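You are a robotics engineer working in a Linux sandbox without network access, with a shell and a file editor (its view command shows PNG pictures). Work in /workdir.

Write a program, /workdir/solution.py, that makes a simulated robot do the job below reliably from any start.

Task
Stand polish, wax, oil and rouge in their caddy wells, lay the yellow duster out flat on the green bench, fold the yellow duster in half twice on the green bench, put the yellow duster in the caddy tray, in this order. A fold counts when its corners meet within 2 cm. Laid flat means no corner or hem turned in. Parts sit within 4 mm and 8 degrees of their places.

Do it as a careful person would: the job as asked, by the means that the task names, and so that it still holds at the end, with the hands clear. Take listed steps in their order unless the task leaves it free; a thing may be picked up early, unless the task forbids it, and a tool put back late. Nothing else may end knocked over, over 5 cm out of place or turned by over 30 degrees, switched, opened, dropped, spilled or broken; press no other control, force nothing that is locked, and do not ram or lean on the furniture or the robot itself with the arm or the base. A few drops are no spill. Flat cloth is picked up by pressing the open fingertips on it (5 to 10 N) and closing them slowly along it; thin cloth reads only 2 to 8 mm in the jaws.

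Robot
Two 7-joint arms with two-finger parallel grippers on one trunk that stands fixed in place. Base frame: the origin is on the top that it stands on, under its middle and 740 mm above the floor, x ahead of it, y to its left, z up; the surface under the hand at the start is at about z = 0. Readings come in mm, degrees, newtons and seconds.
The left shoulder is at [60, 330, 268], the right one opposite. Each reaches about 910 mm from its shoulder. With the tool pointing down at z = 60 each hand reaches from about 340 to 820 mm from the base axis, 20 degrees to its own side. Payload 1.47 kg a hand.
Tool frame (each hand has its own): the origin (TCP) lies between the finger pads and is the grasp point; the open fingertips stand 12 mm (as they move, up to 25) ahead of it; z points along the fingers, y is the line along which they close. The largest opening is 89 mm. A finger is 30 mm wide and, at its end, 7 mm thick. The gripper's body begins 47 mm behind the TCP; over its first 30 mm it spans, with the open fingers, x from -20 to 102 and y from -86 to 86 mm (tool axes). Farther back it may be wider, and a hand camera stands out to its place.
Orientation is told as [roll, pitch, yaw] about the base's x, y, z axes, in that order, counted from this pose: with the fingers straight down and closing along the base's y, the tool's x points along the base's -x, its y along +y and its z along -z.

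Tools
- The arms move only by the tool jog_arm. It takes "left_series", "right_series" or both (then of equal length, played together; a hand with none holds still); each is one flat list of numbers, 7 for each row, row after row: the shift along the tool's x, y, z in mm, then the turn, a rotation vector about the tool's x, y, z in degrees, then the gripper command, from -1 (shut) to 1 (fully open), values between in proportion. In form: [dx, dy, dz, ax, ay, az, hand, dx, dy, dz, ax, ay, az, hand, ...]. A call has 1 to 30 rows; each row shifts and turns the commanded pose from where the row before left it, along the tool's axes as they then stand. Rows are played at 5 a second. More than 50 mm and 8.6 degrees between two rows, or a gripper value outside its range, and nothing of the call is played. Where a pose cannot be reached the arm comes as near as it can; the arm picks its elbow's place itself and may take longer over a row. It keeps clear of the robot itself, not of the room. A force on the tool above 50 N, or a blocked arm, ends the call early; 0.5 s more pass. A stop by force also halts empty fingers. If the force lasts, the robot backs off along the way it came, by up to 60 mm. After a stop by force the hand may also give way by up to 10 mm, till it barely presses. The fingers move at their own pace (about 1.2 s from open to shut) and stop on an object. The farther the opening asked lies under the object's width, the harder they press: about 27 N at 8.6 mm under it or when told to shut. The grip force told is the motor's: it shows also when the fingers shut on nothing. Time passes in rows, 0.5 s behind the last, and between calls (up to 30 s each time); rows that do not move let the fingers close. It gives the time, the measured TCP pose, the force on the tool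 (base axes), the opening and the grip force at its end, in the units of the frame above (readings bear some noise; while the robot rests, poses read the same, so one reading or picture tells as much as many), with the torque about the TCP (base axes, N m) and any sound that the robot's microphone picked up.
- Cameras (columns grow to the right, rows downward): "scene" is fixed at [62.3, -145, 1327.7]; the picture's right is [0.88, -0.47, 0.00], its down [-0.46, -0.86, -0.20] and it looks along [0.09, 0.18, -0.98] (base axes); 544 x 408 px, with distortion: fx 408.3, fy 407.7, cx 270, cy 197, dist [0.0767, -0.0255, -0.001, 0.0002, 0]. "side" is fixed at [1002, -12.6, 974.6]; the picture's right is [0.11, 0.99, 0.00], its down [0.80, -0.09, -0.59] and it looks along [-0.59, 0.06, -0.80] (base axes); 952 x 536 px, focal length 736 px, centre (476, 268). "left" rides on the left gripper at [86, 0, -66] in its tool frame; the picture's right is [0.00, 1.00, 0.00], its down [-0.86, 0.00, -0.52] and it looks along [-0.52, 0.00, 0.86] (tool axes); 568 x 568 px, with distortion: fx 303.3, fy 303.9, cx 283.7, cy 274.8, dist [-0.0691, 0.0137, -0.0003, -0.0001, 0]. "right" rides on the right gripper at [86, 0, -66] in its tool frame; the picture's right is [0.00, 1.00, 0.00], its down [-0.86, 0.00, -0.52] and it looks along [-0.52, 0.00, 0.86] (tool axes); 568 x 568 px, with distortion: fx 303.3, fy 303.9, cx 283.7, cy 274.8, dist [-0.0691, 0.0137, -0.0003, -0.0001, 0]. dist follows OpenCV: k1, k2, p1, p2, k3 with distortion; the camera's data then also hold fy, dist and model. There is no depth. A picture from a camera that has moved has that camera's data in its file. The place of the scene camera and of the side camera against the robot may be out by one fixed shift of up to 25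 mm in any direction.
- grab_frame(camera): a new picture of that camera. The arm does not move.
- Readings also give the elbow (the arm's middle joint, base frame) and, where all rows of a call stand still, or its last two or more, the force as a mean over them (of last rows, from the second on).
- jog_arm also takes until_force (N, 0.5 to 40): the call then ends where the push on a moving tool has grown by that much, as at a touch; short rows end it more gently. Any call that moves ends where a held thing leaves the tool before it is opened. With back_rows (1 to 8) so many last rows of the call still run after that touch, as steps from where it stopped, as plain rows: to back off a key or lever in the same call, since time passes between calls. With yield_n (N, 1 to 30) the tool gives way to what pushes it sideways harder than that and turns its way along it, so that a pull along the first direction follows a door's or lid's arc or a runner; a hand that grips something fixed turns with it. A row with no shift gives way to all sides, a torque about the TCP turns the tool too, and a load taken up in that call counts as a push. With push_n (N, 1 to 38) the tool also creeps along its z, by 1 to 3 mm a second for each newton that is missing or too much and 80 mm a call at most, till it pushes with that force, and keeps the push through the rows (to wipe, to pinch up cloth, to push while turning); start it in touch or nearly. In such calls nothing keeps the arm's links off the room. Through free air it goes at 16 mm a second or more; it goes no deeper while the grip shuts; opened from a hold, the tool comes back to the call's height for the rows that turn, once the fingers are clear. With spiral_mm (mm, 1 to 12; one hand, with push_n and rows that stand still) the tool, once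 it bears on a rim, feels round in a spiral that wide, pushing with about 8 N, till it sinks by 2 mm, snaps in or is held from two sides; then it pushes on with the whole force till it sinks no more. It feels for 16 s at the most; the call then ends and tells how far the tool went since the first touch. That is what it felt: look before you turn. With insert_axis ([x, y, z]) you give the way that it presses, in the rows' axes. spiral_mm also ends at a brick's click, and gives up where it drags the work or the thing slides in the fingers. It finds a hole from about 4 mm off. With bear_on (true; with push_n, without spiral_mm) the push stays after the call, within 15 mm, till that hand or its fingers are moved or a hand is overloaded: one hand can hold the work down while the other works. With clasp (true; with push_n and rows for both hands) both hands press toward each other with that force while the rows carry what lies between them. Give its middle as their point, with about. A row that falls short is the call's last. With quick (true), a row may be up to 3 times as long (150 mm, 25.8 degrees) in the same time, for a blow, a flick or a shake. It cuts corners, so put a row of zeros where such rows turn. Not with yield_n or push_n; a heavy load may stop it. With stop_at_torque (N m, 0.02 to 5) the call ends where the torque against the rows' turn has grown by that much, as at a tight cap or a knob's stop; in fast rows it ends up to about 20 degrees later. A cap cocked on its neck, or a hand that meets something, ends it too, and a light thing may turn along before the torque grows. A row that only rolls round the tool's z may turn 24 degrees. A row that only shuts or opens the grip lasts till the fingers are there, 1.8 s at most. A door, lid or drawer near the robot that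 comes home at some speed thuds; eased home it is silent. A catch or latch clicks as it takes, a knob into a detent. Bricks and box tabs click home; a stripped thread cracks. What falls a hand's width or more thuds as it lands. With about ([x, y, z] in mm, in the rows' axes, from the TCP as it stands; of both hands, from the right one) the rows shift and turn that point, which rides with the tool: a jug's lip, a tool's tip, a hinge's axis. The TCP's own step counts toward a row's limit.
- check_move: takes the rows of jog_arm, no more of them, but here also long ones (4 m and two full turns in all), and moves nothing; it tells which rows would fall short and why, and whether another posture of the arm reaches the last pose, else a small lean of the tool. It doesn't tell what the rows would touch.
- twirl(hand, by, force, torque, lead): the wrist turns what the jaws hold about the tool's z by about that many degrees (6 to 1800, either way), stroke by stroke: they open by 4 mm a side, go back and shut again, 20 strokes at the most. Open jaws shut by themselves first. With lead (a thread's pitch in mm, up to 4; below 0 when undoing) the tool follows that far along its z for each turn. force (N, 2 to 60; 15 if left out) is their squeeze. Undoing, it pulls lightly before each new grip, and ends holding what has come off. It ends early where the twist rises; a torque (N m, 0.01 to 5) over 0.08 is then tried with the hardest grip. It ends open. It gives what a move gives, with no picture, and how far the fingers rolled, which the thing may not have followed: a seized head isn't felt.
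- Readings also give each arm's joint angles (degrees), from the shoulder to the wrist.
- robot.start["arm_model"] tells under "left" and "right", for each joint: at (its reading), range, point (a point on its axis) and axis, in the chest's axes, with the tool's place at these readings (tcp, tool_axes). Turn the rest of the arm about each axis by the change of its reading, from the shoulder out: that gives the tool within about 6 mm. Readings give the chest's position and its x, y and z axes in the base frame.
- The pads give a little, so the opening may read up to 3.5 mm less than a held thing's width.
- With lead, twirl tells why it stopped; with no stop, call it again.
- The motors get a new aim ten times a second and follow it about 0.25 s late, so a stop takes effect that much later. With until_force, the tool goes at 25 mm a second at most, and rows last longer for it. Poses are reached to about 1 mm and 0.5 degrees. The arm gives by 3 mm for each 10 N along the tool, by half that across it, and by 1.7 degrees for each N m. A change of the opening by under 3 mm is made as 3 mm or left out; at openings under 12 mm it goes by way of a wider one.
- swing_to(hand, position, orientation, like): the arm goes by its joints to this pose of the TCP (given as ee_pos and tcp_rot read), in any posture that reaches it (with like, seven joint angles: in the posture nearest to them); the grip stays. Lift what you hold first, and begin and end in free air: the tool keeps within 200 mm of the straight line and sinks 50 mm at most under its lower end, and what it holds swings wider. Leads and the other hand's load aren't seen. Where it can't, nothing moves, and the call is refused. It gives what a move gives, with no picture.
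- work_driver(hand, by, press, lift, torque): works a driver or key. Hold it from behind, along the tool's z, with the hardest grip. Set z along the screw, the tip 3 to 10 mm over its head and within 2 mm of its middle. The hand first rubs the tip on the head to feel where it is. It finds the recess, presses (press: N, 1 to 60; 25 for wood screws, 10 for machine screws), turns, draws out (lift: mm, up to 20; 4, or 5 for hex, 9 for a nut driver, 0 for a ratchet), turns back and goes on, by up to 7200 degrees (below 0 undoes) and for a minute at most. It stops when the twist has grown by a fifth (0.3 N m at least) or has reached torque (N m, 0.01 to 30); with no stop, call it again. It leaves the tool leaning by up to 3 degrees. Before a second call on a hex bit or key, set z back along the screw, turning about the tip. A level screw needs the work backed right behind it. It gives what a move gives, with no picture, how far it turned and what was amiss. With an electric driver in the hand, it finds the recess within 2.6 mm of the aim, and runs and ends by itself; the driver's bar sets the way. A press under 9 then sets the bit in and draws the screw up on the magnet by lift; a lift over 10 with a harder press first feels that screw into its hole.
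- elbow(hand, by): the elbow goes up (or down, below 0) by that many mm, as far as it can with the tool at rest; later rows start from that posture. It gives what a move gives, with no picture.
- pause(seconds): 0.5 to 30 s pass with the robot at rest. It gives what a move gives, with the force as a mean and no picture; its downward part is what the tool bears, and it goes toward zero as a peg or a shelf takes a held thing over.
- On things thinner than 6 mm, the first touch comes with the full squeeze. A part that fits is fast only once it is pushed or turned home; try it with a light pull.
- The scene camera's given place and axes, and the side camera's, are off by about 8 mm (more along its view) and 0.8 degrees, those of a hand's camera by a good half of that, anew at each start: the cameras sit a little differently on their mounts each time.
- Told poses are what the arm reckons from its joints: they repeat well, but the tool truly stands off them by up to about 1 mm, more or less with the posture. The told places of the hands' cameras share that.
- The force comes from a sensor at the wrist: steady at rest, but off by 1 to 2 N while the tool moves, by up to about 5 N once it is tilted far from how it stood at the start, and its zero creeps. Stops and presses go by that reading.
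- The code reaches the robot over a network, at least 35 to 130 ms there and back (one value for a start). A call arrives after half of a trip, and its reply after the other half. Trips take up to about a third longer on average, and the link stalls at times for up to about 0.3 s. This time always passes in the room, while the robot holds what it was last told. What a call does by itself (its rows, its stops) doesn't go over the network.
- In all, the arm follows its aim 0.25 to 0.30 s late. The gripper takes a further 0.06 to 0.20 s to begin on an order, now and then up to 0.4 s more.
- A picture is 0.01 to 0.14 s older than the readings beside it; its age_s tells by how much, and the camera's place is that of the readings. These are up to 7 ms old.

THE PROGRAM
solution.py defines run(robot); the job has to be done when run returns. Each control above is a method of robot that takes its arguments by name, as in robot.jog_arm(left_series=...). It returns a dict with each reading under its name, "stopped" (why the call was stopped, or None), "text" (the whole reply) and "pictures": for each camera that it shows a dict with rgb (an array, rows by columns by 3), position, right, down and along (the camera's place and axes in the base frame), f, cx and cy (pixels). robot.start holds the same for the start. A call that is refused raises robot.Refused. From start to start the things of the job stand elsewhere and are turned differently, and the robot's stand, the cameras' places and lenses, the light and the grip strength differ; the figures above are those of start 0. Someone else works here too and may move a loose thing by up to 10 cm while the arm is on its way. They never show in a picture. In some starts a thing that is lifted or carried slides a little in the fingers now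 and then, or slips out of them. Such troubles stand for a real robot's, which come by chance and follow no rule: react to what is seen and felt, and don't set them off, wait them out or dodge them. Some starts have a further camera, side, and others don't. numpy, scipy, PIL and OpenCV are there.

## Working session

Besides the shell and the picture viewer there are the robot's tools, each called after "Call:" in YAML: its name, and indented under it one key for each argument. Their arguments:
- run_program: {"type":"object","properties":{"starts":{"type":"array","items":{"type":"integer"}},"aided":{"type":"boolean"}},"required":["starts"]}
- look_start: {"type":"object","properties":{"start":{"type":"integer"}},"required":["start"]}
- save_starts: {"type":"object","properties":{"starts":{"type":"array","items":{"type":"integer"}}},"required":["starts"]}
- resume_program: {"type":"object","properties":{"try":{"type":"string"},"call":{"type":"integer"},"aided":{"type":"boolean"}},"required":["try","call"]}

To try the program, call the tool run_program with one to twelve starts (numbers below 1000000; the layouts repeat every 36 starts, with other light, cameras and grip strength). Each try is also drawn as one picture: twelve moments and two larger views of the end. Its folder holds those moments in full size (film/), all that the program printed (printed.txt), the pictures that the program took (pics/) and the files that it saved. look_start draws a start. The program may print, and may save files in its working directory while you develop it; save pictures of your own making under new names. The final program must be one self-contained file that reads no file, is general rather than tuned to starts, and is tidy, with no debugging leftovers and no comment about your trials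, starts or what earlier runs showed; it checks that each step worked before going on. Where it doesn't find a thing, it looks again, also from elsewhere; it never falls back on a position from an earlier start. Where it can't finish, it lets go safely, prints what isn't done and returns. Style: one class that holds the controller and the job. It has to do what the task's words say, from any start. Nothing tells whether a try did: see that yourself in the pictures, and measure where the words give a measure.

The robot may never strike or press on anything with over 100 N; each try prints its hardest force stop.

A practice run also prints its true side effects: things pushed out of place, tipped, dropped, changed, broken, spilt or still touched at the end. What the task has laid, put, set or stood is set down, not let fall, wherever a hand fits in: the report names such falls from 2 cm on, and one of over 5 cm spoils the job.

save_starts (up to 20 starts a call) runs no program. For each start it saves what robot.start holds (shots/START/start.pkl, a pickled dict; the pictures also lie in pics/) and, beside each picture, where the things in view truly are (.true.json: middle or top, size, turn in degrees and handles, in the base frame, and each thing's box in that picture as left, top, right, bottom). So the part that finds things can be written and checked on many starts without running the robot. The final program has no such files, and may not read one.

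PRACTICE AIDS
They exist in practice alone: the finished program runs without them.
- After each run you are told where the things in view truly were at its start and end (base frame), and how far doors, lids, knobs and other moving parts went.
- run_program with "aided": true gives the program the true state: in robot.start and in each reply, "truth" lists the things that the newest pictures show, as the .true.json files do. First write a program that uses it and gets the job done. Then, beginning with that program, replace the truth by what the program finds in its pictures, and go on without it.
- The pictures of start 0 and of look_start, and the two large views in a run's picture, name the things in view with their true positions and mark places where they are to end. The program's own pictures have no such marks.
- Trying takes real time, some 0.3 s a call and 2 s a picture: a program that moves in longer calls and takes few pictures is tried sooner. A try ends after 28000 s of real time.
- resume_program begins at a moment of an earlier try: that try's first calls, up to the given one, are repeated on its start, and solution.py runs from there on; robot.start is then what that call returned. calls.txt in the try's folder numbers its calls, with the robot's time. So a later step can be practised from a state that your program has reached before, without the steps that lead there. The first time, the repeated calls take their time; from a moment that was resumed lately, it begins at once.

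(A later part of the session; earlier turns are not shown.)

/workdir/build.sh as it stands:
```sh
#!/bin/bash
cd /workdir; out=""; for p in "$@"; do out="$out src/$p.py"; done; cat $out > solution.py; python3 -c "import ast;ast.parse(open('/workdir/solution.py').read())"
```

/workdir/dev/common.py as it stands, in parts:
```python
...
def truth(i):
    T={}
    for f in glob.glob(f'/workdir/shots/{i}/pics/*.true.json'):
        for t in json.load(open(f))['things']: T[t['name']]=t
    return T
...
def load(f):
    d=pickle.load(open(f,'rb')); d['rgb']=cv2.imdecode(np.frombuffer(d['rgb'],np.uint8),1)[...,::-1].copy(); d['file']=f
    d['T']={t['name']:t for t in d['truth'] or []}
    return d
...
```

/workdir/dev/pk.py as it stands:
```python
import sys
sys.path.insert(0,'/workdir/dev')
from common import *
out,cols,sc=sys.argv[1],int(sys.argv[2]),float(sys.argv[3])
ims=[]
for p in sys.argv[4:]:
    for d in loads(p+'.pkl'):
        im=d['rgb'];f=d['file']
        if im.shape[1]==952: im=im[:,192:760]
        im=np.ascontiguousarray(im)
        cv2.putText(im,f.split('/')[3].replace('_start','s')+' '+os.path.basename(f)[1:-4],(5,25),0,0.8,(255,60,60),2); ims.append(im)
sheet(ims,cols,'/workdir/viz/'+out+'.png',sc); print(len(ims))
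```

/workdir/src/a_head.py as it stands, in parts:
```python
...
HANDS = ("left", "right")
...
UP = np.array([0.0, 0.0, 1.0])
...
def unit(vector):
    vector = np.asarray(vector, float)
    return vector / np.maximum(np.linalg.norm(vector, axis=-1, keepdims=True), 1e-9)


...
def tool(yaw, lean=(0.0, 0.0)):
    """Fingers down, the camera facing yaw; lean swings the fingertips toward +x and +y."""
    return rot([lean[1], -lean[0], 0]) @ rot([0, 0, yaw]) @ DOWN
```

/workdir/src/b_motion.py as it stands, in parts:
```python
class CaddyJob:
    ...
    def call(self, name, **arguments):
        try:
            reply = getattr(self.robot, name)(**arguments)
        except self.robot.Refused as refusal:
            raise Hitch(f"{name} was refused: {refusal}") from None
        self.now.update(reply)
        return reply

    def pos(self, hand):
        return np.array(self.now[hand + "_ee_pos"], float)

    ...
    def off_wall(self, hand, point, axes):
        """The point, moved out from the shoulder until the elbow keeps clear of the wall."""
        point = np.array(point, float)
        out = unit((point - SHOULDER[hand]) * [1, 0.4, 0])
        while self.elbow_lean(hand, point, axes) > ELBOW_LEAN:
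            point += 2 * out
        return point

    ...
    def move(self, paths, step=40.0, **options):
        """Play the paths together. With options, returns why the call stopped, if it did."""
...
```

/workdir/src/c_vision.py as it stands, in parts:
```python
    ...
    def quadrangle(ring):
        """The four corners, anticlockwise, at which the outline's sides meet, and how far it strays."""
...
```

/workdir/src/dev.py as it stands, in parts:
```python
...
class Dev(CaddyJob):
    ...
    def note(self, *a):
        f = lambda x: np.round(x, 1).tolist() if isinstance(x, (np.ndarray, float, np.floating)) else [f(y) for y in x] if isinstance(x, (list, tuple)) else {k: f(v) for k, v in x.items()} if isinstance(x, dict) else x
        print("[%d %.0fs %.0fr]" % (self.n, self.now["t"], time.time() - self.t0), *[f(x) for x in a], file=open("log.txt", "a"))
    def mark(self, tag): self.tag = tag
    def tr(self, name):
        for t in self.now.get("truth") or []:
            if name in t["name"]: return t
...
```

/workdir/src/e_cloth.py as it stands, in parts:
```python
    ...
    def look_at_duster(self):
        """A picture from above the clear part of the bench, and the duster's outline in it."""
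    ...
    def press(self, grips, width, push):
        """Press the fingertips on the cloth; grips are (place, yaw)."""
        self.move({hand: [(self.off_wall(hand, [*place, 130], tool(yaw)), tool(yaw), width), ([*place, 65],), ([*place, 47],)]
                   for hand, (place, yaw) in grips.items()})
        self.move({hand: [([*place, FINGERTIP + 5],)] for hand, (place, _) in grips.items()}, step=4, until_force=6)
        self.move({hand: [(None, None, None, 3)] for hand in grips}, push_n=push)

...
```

View /workdir/viz/a.png

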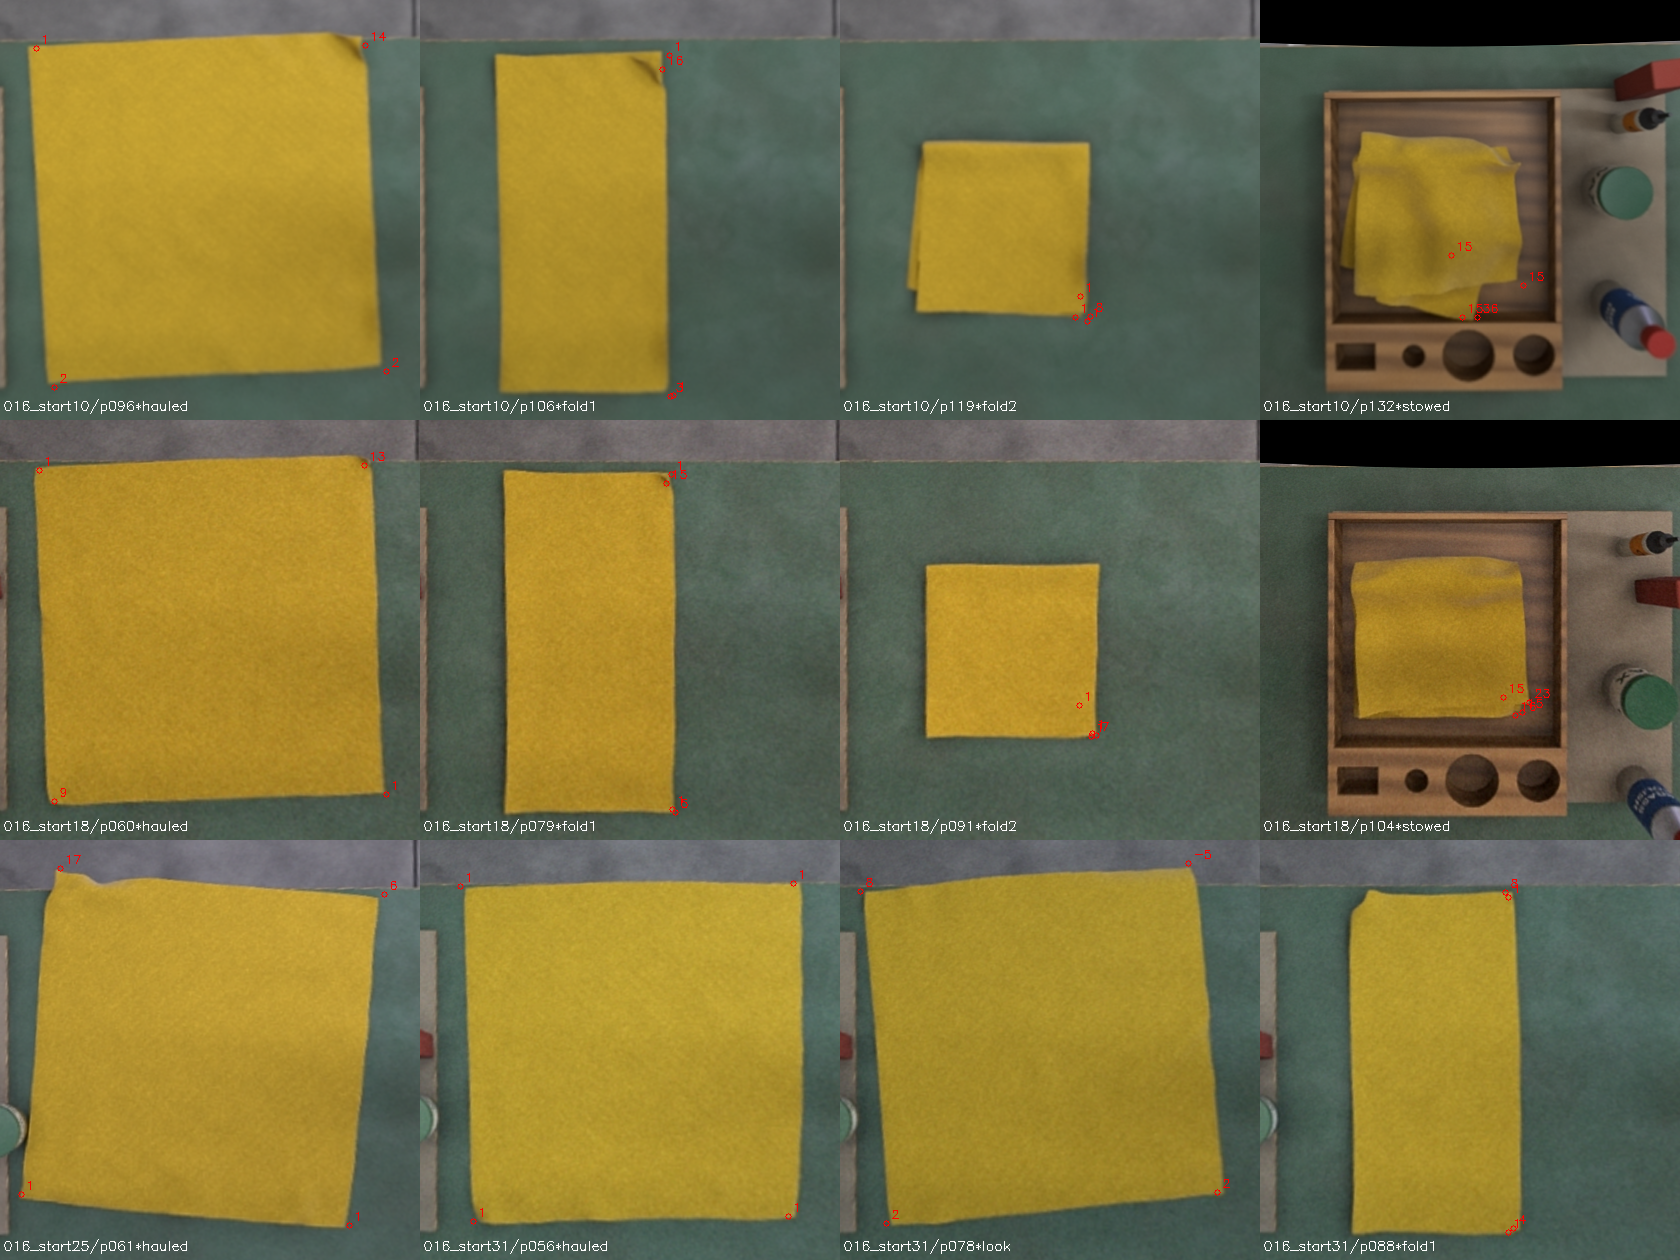

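```bash
cd /workdir; python3 dev/pk.py a 4 0.7 '016_start0/p*_right_lifted' '016_start10/p*_right_lifted' '016_start18/p*_right_lifted' '016_start23/p*_right_lifted' '016_start31/p*_right_lifted'
```

```text
8
```

View /workdir/viz/a.png

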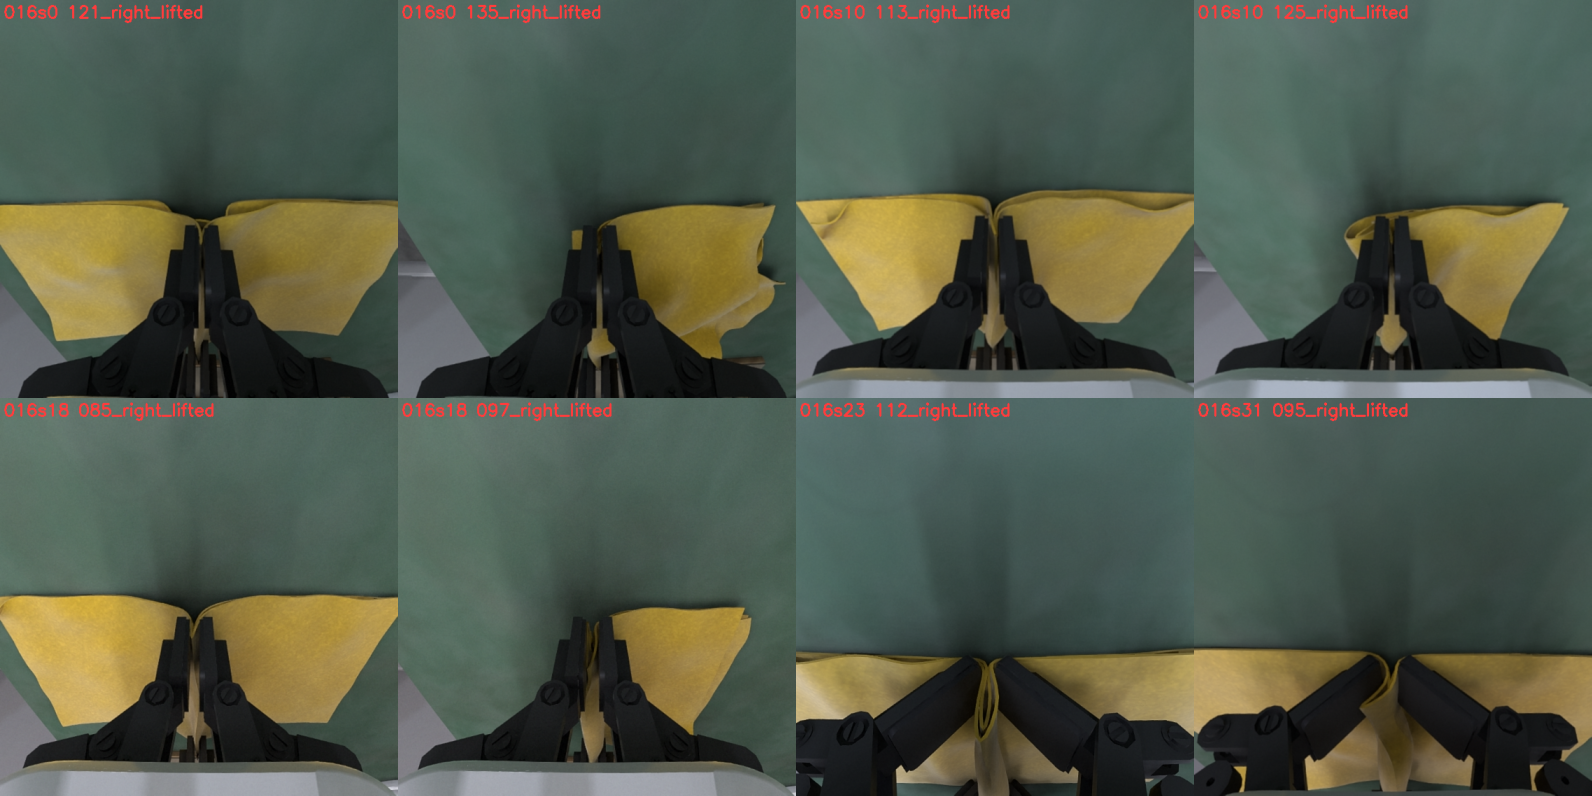

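```bash
cd /workdir; cat > src/x5.py <<'EOF'
class X(Dev):
    def picture(self):
        v = Dev.picture(self); t = self.tr("duster")
        if t:
            c = np.array(t["own_corners"]); self.note("TRUE", self.tag, c.astype(int), t["top_z"], 100 * t["lies_open"], "max", np.linalg.norm(c - c[:, None], axis=2).max())
        return v
    def elb(self):
        for h in HANDS:
            a = self.now[h + "_joint angles"], self.now[h + "_elbow"], self.pos(h), self.now["t"]
            r = self.call("elbow", hand=h, by=150)
            self.note("elbow", h, a, "->", self.now[h + "_joint angles"], self.now[h + "_elbow"], self.pos(h), r["text"][:160])
def run(robot):
    j = X(robot); j.caddy = np.array([400, 351, 0.0]); j.brink = 595.0; j.board_edge = 120
    j.mount = np.array(MOUNT); j.spot = np.array([418.0, -80])
    j.mark("look"); view, ring = j.look_at_duster(); c = j.quadrangle(ring)[0]
    far = np.argmax((c + np.roll(c, -1, 0))[:, 0]); mid = c.mean(0)
    for stroke in (0, 14):
        for pair in ((c[(far + 1) % 4], c[far]), (c[(far + 2) % 4], c[(far + 3) % 4])):
            at = {h: p + unit(mid - p) * (18 + stroke) for h, p in zip(HANDS, pair)}
            if stroke == 0:
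                j.move({h: [(j.off_wall(h, [*at[h], 130], tool(180 if h == "left" else 90)), tool(180 if h == "left" else 90), 14)] for h in HANDS}); j.elb()
            j.press({h: (at[h], 180) for h in HANDS}, 14, 6)
            j.move({h: [(j.pos(h) - np.r_[unit(mid - at[h]), 0] * stroke, None, None, 6)] for h in HANDS}, push_n=6 if stroke == 0 else 2)
            j.move({h: [(j.pos(h) + 40 * UP,)] for h in HANDS}, yield_n=30)
        j.mark("ironed"); view, ring = j.look_at_duster(); c = j.quadrangle(ring)[0]
        far = np.argmax((c + np.roll(c, -1, 0))[:, 0]); mid = c.mean(0)
EOF
M=$(python3 -c "
import pickle;print(list(map(float,pickle.load(open('runs/016_start18/p060_left_hauled.pkl','rb'))['mount'].round(3))))"); sed -i "s/MOUNT/$M/" src/x5.py; ./build.sh a_head b_motion c_vision e_cloth dev x5; sed -n 55,66p runs/016_start18/calls.txt | cut -c1-100
```

```text
55 138.7 s jog_arm
56 139.9 s jog_arm
57 142.8 s jog_arm
58 143.8 s jog_arm
59 147.2 s jog_arm
60 147.3 s grab_frame
61 151.3 s jog_arm
62 152.8 s jog_arm
63 154.0 s jog_arm
64 159.1 s jog_arm
65 159.9 s jog_arm
66 161.2 s jog_arm
```

Call:
resume_program:
  try: "016_start18"
  call: 60
  aided: true

```text
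start 18: the program ran to its end; ended at 206 s after 33 calls; force stops 0; side effects: none; picture: runs/017_start18/film.png
truly, at the start (base frame, mm): small oil bottle middle [512.0, 170.0, 53.0], turned 90.0 degrees; brass polish bottle middle [271.0, 161.0, 57.0], turned 117.0 degrees; wax tin middle [370.0, 170.0, 34.0], turned 90.0 degrees; red rouge bar middle [469.0, 142.0, 44.0], turned 96.0 degrees; yellow duster middle [319.0, -44.0, 22.0], its own corners [[350.0, 6.0, 1.0], [432.0, -67.0, 6.0], [307.0, -22.0, 59.0], [234.0, 52.0, 6.0]], 22% lying open; green bench top [200.0, 195.0, 0.0], turned -90.0 degrees; caddy tray top [429.0, 351.0, 14.0], turned 90.0 degrees; oak polishing caddy middle [400.0, 351.0, 25.0], turned 90.0 degrees; polishing board middle [400.0, 295.0, 5.0], turned 90.0 degrees
truly, at the end (base frame, mm): small oil bottle middle [512.0, 170.0, 53.0], turned 90.0 degrees; brass polish bottle middle [271.0, 161.0, 57.0], turned 116.0 degrees; wax tin middle [370.0, 170.0, 34.0], turned 90.0 degrees; red rouge bar middle [469.0, 142.0, 44.0], turned 96.0 degrees; yellow duster middle [431.0, -78.0, 1.0], its own corners [[594.0, 97.0, 1.0], [596.0, -229.0, 10.0], [269.0, -254.0, 1.0], [258.0, 83.0, 8.0]], 100% lying open; green bench top [200.0, 195.0, 0.0], turned -90.0 degrees; caddy tray top [429.0, 351.0, 14.0], turned 90.0 degrees
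```

```bash
cd /workdir; cat runs/017_start18/log.txt | cut -c1-420; cat runs/017_start18/printed.txt | tail
```

```text
[2 148s 3r] TRUE look [[590, 91, 1], [595, -234, 13], [266, -256, 1], [259, 76, 9]] 13.0 100.0 max 474.7
[4 154s 9r] elbow left [[47.3, 27.9, -25.7, 98.9, 13.8, 56.0, 16.9], [198.0, 214.1, 505.2], [580.8, 82.6, 131.0], 152.4] -> [27.9, 25.6, -2.8, 99.2, 1.0, 55.0, 25.0] [215.1, 251.0, 510.0] [580.7, 83.0, 131.3] t: 153.7
left_ee_pos: [580.7, 83.0, 131.3]
left_tcp_rot: [-0.2, 0.3, -179.8]
left_wrist_force: [-0.1, -0.1, -0.3]
left_wrist_torque: [0.02, -0.01, 0.0]
left_ope
[5 155s 11r] elbow right [[3.7, 19.2, 7.3, 108.9, -2.7, 52.1, 102.5], [205.0, -314.0, 528.0], [589.8, -232.2, 131.5], 153.7] -> [3.7, 19.2, 7.3, 108.9, -2.7, 52.1, 102.5] [205.0, -314.0, 528.0] [589.9, -232.2, 131.4] t: 154.6
left_ee_pos: [580.7, 83.0, 131.0]
left_tcp_rot: [-0.2, 0.3, -179.8]
left_wrist_force: [-0.1, -0.2, -0.2]
left_wrist_torque: [0.03, -0.02, 0.0]
left_ope
[12 169s 37r] elbow left [[41.7, -18.6, 10.2, 153.1, 4.5, 45.1, 48.5], [20.9, 353.0, 562.0], [266.0, 69.9, 129.4], 168.3] -> [41.7, -18.6, 10.2, 153.1, 4.5, 45.1, 48.5] [20.9, 353.0, 562.0] [266.0, 69.9, 129.4] t: 169.3
left_ee_pos: [266.0, 69.9, 129.4]
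left_tcp_rot: [0.1, 0.1, -179.7]
left_wrist_force: [-0.2, -0.1, 0.2]
left_wrist_torque: [0.01, -0.03, -0.01]
left_ope
[13 170s 38r] elbow right [[2.0, -38.3, 20.1, 165.6, 15.6, 52.2, 97.9], [-84.1, -316.9, 528.1], [300.6, -240.6, 129.5], 169.3] -> [12.6, -36.8, 8.5, 165.9, 6.5, 51.0, 104.9] [-71.8, -351.9, 534.0] [300.8, -240.5, 129.8] t: 170.4
left_ee_pos: [266.2, 70.0, 129.4]
left_tcp_rot: [0.1, 0.1, -179.7]
left_wrist_force: [-0.2, -0.1, 0.3]
left_wrist_torque: [0.01, -0.03, 0.0]
left_openi
[20 183s 69r] TRUE ironed [[592, 90, 1], [594, -232, 12], [267, -256, 1], [260, 77, 7]] 12.0 100.0 max 474.7
[33 206s 125r] TRUE ironed [[594, 97, 1], [596, -229, 10], [269, -254, 1], [258, 83, 8]] 10.0 100.0 max 478.4
```

```bash
cd /workdir; cat exp/e2.py | head -120; cat dev/common.py; python3 dev/pk.py a 4 0.8 '005_start0/p*_left_s[1234]' '005_start7/p*_left_s[1234]' '005_start29/p*_left_s[1234]'
```

```text
def run(robot):
    b = Base(robot)
    T = {t["name"]: t for t in robot.start["truth"]}
    b.move({"left": [b.cam_pose([340, 210, 500], [370, 210, 0], 20)], "right": [([330, -300, 330], tool(-90), None)]})
    b.snap("left", "s1")
    b.go("left", *b.cam_pose([400, 110, 400], [390, 240, 0], 100)); b.snap("left", "s2")
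    b.go("left", *b.cam_pose([470, 260, 400], [380, 230, 0], 190)); b.snap("left", "s3")
    cad = np.array(T["oak polishing caddy"]["centre"][:2])
    b.go("left", *b.cam_pose([cad[0] - 70, cad[1] - 20, 250], [cad[0] - 80, cad[1], 41], 150)); b.snap("left", "s4")
    items = [("brass polish bottle", -85, 55, 38, 90), ("wax tin", -23, 46, 48, 90), ("small oil bottle", 29, 55, 20, 90), ("red rouge bar", 84, 58, 24, 90)]
    for name, v, gh, w, pyaw in items:
        t = b.tr(name) or T[name]
        c = np.array(t["centre"]); key = name.split()[-2] if "wax" not in name else "wax"
        if t["tilt"] > 45:
            for yaw in (60, 150):
                e = c[:2] - 70 * np.array([np.cos(np.radians(yaw)), np.sin(np.radians(yaw))])
                b.go("left", *b.cam_pose([max(e[0], 260), min(e[1], 160), 270], c, yaw)); b.snap("left", key + "_lying")
            continue
        others = [np.array((b.tr(n) or T[n])["centre"][:2]) for n, *_ in items if n != name]
        yaws = np.arange(60, 240, 10.0) if key != "rouge" else np.array([(t["yaw"] - 60) % 180 + 60])
        def room(y):
            d = np.array([-np.sin(np.radians(y)), np.cos(np.radians(y))])
            return min(70, min(np.linalg.norm(c[:2] + s * (w / 2 + 15) * d - o) for s in (-1, 1) for o in others)) - abs(y - 90) * 0.01
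        yaw = max(yaws, key=room)
        b.go("left", [c[0], c[1], 190], tool(yaw + 60), FULL); b.snap("left", key + "_near1")
        b.go("left", [c[0], c[1], 140], tool(yaw)); b.snap("left", key + "_near2")
        foot = c[2] - t["size"][2] / 2
        b.move({"left": [(None, None, w + 24, 2), ([c[0], c[1], foot + gh], None, None), (None, None, w - 8, 4), (None, None, None, 2)]}, step=25)
        b.log(key, "grip", b.now["left_opening"], b.now["left_finger_force"], b.pos("left"))
        wx, wy = cad[0] - 110, cad[1] + v
        b.move({"left": [([c[0], c[1], gh + 125], None, None), ([wx, wy, gh + 125], tool(pyaw + 180 * (key == "polish" and 0)), None), ([wx, wy, gh + 41 + 12], None, None)]})
        b.snap("left", key + "_held"); b.log(key, "held", b.tr(name), b.pos("left"), b.now["left_joint angles"], b.now["left_elbow"])
        r = b.go("left", [wx, wy, gh + 8], until_force=4, step=5)
        b.log(key, "down", b.pos("left"), "foot", b.pos("left")[2] - gh, b.force("left"), r["stopped"])
        if b.pos("left")[2] - gh > 37:
            r = b.move({"left": [(None, None, None, 3)]}, push_n=8, spiral_mm=4)
            b.log(key, "spiral", b.pos("left"), "foot", b.pos("left")[2] - gh, b.force("left"), r["stopped"], r["text"].split("\n")[-2:])
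        p = b.pos("left")
        b.move({"left": [(None, None, w + 16, 3), ([p[0], p[1], 170], None, None)]})
        b.snap("left", key + "_placed"); b.log(key, "placed", b.tr(name))
import pickle, json, glob, os, numpy as np, cv2
from PIL import Image
def start(i): return pickle.load(open(f'/workdir/shots/{i}/start.pkl','rb'))
def truth(i):
    T={}
    for f in glob.glob(f'/workdir/shots/{i}/pics/*.true.json'):
        for t in json.load(open(f))['things']: T[t['name']]=t
    return T
def sheet(ims,cols,path,scale=1.0):
    ims=[cv2.resize(i,None,fx=scale,fy=scale,interpolation=cv2.INTER_AREA if scale<1 else cv2.INTER_CUBIC) for i in ims]
    h=max(i.shape[0] for i in ims); w=max(i.shape[1] for i in ims)
    rows=(len(ims)+cols-1)//cols
    S=np.zeros((rows*h,cols*w,3),np.uint8)
    for k,i in enumerate(ims):
        if i.ndim==2: i=np.dstack([i]*3)
        S[k//cols*h:k//cols*h+i.shape[0],k%cols*w:k%cols*w+i.shape[1]]=i
    Image.fromarray(S).save(path)
from scipy.spatial.transform import Rotation
DOWN=np.diag([-1.,1,-1])
def rot(v): return Rotation.from_rotvec(np.asarray(v,float),degrees=True).as_matrix()
def project(p,P):
    C=np.array([p['right'],p['down'],p['along']]); q=(P-p['position'])@C.T
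    x=q[...,0]/q[...,2];y=q[...,1]/q[...,2]
    d=p.get('dist'); 
    if d is None: d=[0]*5
    r=x*x+y*y;k=1+r*(d[0]+r*(d[1]+r*d[4]))
    u=x*k+2*d[2]*x*y+d[3]*(r+2*x*x);v=y*k+d[2]*(r+2*y*y)+2*d[3]*x*y
    return np.stack([p['f']*u+p['cx'],p.get('fy',p['f'])*v+p['cy']],-1)
def ortho(p,x0,x1,y0,y1,z,res=1.0):
    X,Y=np.meshgrid(np.arange(x0,x1,res),np.arange(y0,y1,res),indexing='ij')
    uv=project(p,np.stack([X,Y,X*0+z],-1)).astype(np.float32)
    return cv2.remap(p['rgb'],uv[...,0],uv[...,1],cv2.INTER_CUBIC)
def load(f):
    d=pickle.load(open(f,'rb')); d['rgb']=cv2.imdecode(np.frombuffer(d['rgb'],np.uint8),1)[...,::-1].copy(); d['file']=f
    d['T']={t['name']:t for t in d['truth'] or []}
    return d
def loads(pat): return [load(f) for f in sorted(glob.glob('/workdir/runs/'+pat))]
12
```

View /workdir/viz/a.png

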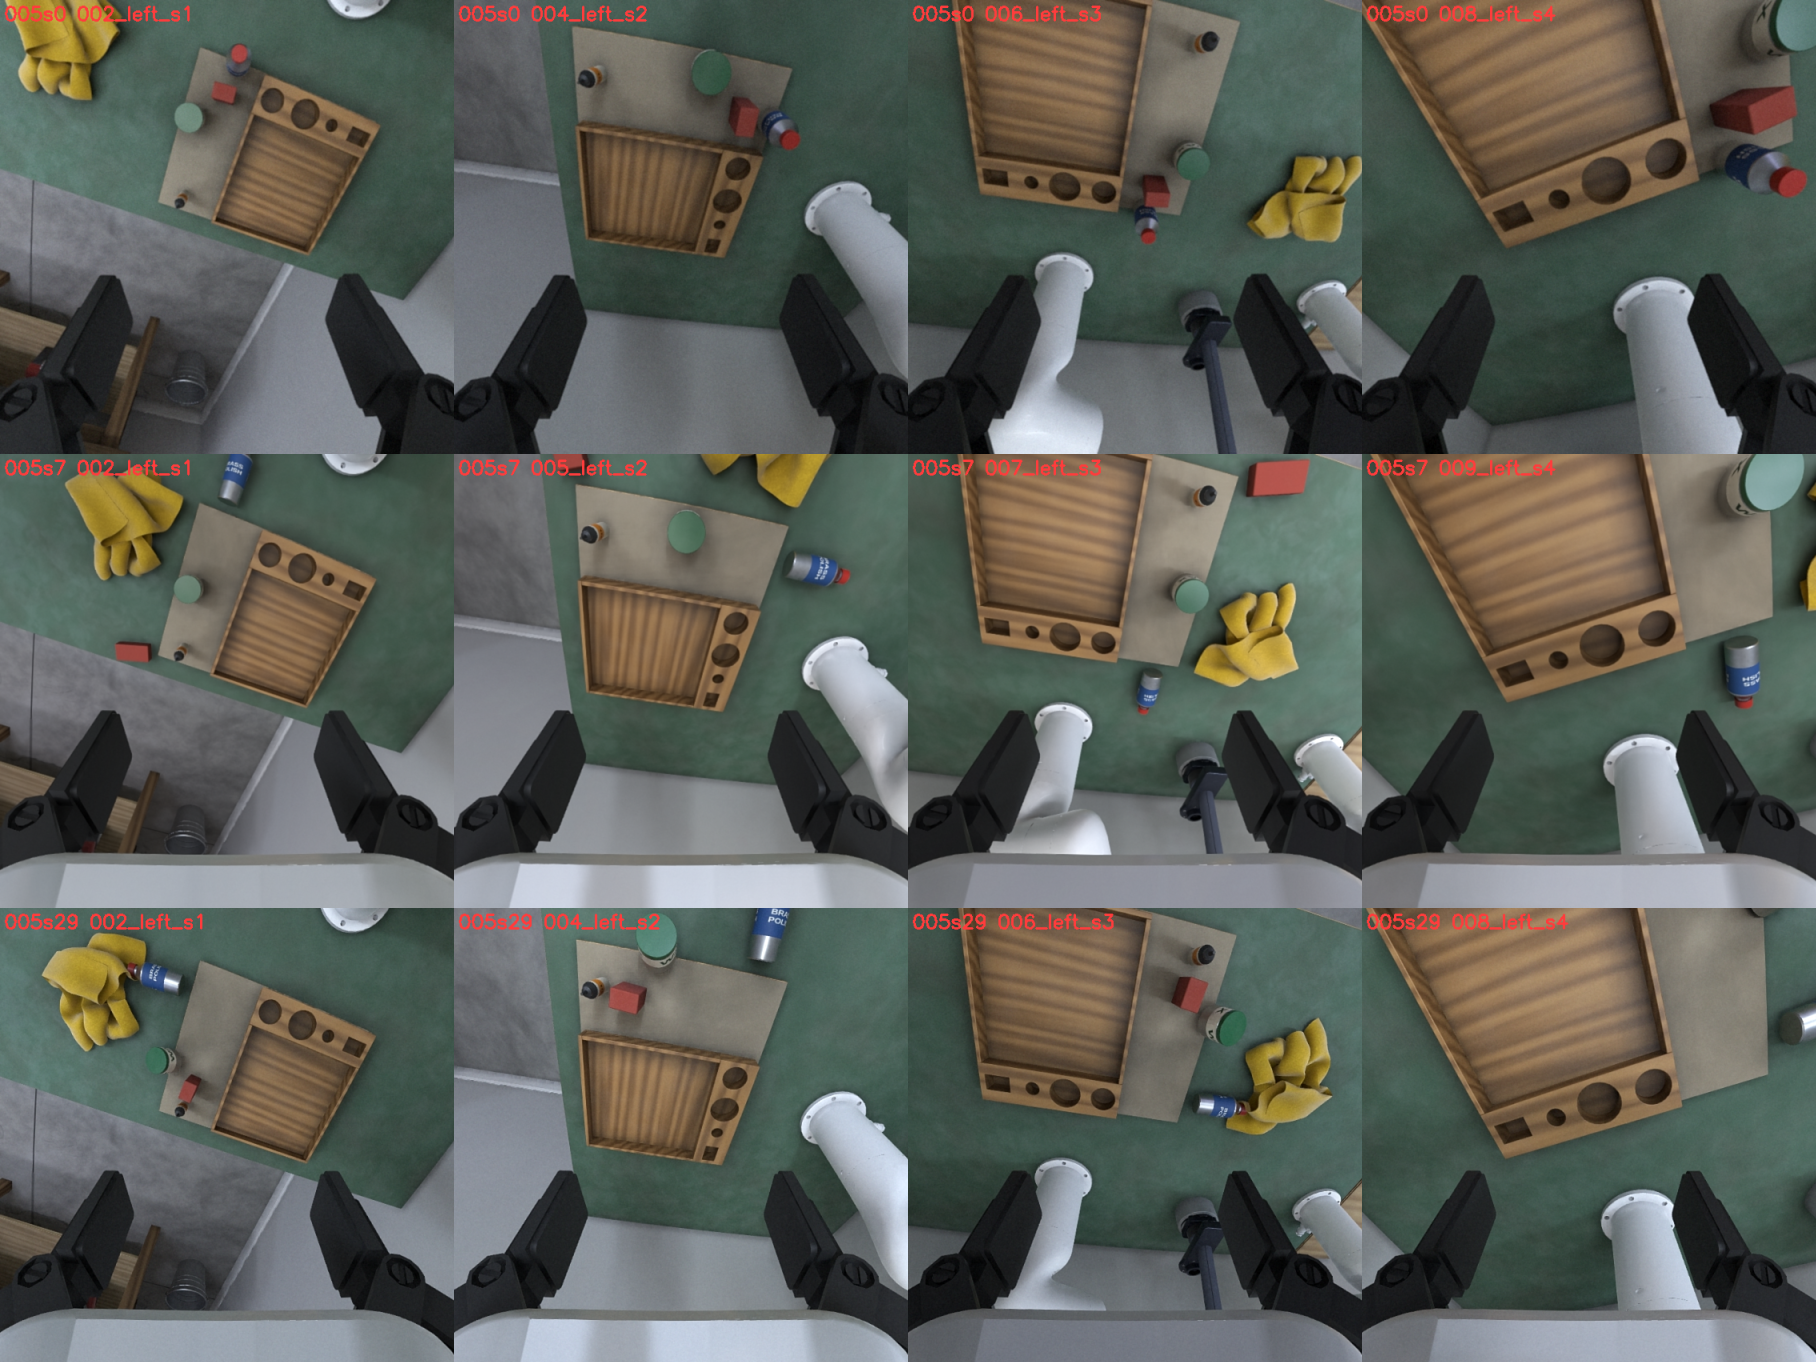

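```bash
cd /workdir; python3 - <<'EOF'
import sys; sys.path[:0]=['/workdir/dev']
from common import *
print(truth(3)['wax tin'])
for i in range(36):
    T=truth(i); o=[]
    for n in ('brass polish bottle','wax tin','small oil bottle','red rouge bar'):
        t=T.get(n)
        o.append('%3d,%3d,%2d t%2d y%4d'%(*t['centre'],t['tilt'],t['yaw']) if t else '?')
    print('%2d'%i,' | '.join(o), '| c%d'%T['oak polishing caddy']['centre'][1] if 'oak polishing caddy' in T else '', 'd%d,%d'%tuple(T['yellow duster']['centre'][:2]) if 'yellow duster' in T else '')
EOF
python3 dev/pk.py a 4 0.6 '005_start0/p*_left_*near*' '005_start0/p*_left_*held' '005_start3/p*_left_wax_*' '005_start34/p*_left_*lying'
```

```text
{'name': 'wax tin', 'centre': [424.0, 106.0, 31.0], 'size': [48.0, 48.0, 50.0], 'yaw': 97.0, 'tilt': 17, 'foot_top_z': [-1.0, 63.0], 'box': [109, 201, 170, 255]}
 0 258,191,57 t 0 y  72 | 365,142,34 t 0 y -80 | 512,170,53 t 0 y  90 | 310,186,44 t 0 y  95 | c351 d315,-111
 1 189,266,19 t90 y -92 | 370,122,34 t 0 y -56 | 512,170,53 t 0 y  90 | 347,201,44 t 0 y 137 | c351 d358,-112
 2 265,141,57 t 0 y-102 | 391,175,34 t 0 y 163 | 512,170,53 t 0 y  90 | 255,199,44 t 0 y -48 | c351 d359,-45
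 3 352, 49,19 t90 y   4 | 424,106,31 t17 y  97 | 512,170,53 t 0 y  90 | 411,173,44 t 0 y  69 | c351 d410,-100
 4 266, 94,57 t 0 y  83 | 366,134,34 t 0 y-148 | 512,120,53 t 0 y  90 | 479, 12,18 t90 y -76 | c301 d411,-175
 5 262,148,57 t 0 y -36 | 363,139,34 t 0 y -15 | 512,120,53 t 0 y  90 | 456, 94,44 t 0 y -45 | c301 d333,-62
 6 381,195,57 t 0 y -48 | 366,106,31 t18 y -33 | 512,170,53 t 0 y  90 | 472,208,44 t 0 y  90 | c351 d413,-51
 7 188,167,19 t90 y  90 | 393,150,34 t 0 y -91 | 512,170,53 t 0 y  90 | 557, 70,12 t90 y  16 | c351 d321,-2
 8 288,170,57 t 0 y  90 | 409,178,34 t 0 y 162 | 512,170,53 t 0 y  90 | 294, 67,12 t90 y -16 | c351 d372,-47
 9 312,166,57 t 0 y   8 | 378,155,34 t 0 y -71 | 512,170,53 t 0 y  90 | 471, 59,18 t90 y  -5 | c351 d329,-42
10 333,182,57 t 0 y-152 | 446,186,34 t 0 y 157 | 512,170,53 t 0 y  90 | 549,156,44 t 0 y  97 | c351 d425,-92
11 450,175,57 t 0 y  58 | 289,186,34 t 0 y  74 | 512,170,53 t 0 y  90 | 337, 64,12 t90 y-177 | c351 d321,-68
12 299,186,57 t 0 y-139 | 377,106,31 t18 y-169 | 512,170,53 t 0 y  90 | 483,124,44 t 0 y-130 | c351 d376,-21
13 366,156,57 t 0 y-159 | 533,103,30 t16 y-108 | 512,170,53 t 0 y  90 | 438,134,44 t 0 y -45 | c351 d378,-71
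14 358,101,57 t 0 y -39 | 450,146,34 t 0 y-169 | 512,120,53 t 0 y  90 | 497, 13,12 t90 y 159 | c301 d313,-73
15 285,143,57 t 0 y  84 | 384,145,34 t 0 y  14 | 512,170,53 t 0 y  90 | 447,135,44 t 0 y  71 | c351 d334,-107
16 262,147,57 t 0 y  60 | 377,197,34 t 0 y -95 | 512,170,53 t 0 y  90 | 487, 70,12 t90 y-166 | c351 d396,-53
17 288,170,57 t 0 y  90 | 373,146,34 t 0 y  99 | 512,170,53 t 0 y  90 | 466,167,44 t 0 y -31 | c351 d314,-42
18 271,161,57 t 0 y 117 | 370,170,34 t 0 y  90 | 512,170,53 t 0 y  90 | 469,142,44 t 0 y  96 | c351 d319,-44
19 336, 57,19 t90 y 178 | 358,195,34 t 0 y -66 | 512,170,53 t 0 y  90 | 518,129,44 t 0 y  90 | c351 d366,-34
20 258,132,57 t 0 y -79 | 353,151,34 t 0 y  81 | 512,170,53 t 0 y  90 | 482, 57,18 t90 y   0 | c351 d360,-9
21 258,174,57 t 0 y-136 | 354,173,34 t 0 y 117 | 512,170,53 t 0 y  90 | 500,122,44 t 0 y 157 | c351 d329,-67
22 269, 93,57 t 0 y -72 | 341,138,34 t 0 y -32 | 512,120,53 t 0 y  90 | 413,143,44 t 0 y-114 | c301 d302,-84
23 256,150,57 t 0 y 175 | 368,127,34 t 0 y -49 | 512,170,53 t 0 y  90 | 448,170,44 t 0 y  90 | c351 d350,-22
24 308,195,57 t 0 y -31 | 270,127,34 t 0 y -74 | 512,170,53 t 0 y  90 | 375,187,44 t 0 y-133 | c351 d395,-42
25 373,194,57 t 0 y -50 | 358,124,34 t 0 y-169 | 512,170,53 t 0 y  90 | 434,185,44 t 0 y-103 | c351 d422,-89
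26 264,149,57 t 0 y 107 | 366,136,34 t 0 y 170 | 512,170,53 t 0 y  90 | 478, 67,18 t90 y  68 | c351 d387,-64
27 300,132,57 t 0 y -97 | 360,143,34 t 0 y  88 | 512,170,53 t 0 y  90 | 471,202,44 t 0 y -93 | c351 d421,-42
28 274,159,57 t 0 y -55 | 379,123,34 t 0 y  67 | 512,170,53 t 0 y  90 | 534,214,44 t 0 y 178 | c351 d391,-6
29 303, 55,19 t90 y   2 | 437,110,32 t23 y -99 | 512,170,53 t 0 y  90 | 467,174,44 t 0 y 175 | c351 d355,-49
30 223, 52,19 t90 y 155 | 328,144,34 t 0 y -65 | 512,170,53 t 0 y  90 | 448,123,44 t 0 y 104 | c351 d381,-42
31 275,177,57 t 0 y 131 | 365,139,34 t 0 y -98 | 512,170,53 t 0 y  90 | 434,140,44 t 0 y -88 | c351 d343,-26
32 295,128,57 t 0 y-159 | 375,137,34 t 0 y-155 | 512,170,53 t 0 y  90 | 298,200,44 t 0 y-149 | c351 d329,-66
33 270,150,57 t 0 y-146 | 380,183,34 t 0 y  17 | 512,170,53 t 0 y  90 | 513, 70,12 t90 y-161 | c351 d292,-76
34 205, 54,19 t90 y 176 | 370,170,34 t 0 y  90 | 512,170,53 t 0 y  90 | 540, 60,18 t90 y 179 | c351 d419,-53
35 273,127,57 t 0 y-153 | 544,104,30 t16 y 119 | 512,170,53 t 0 y  90 | 374, 64,12 t90 y 159 | c351 d376,-112
20
```

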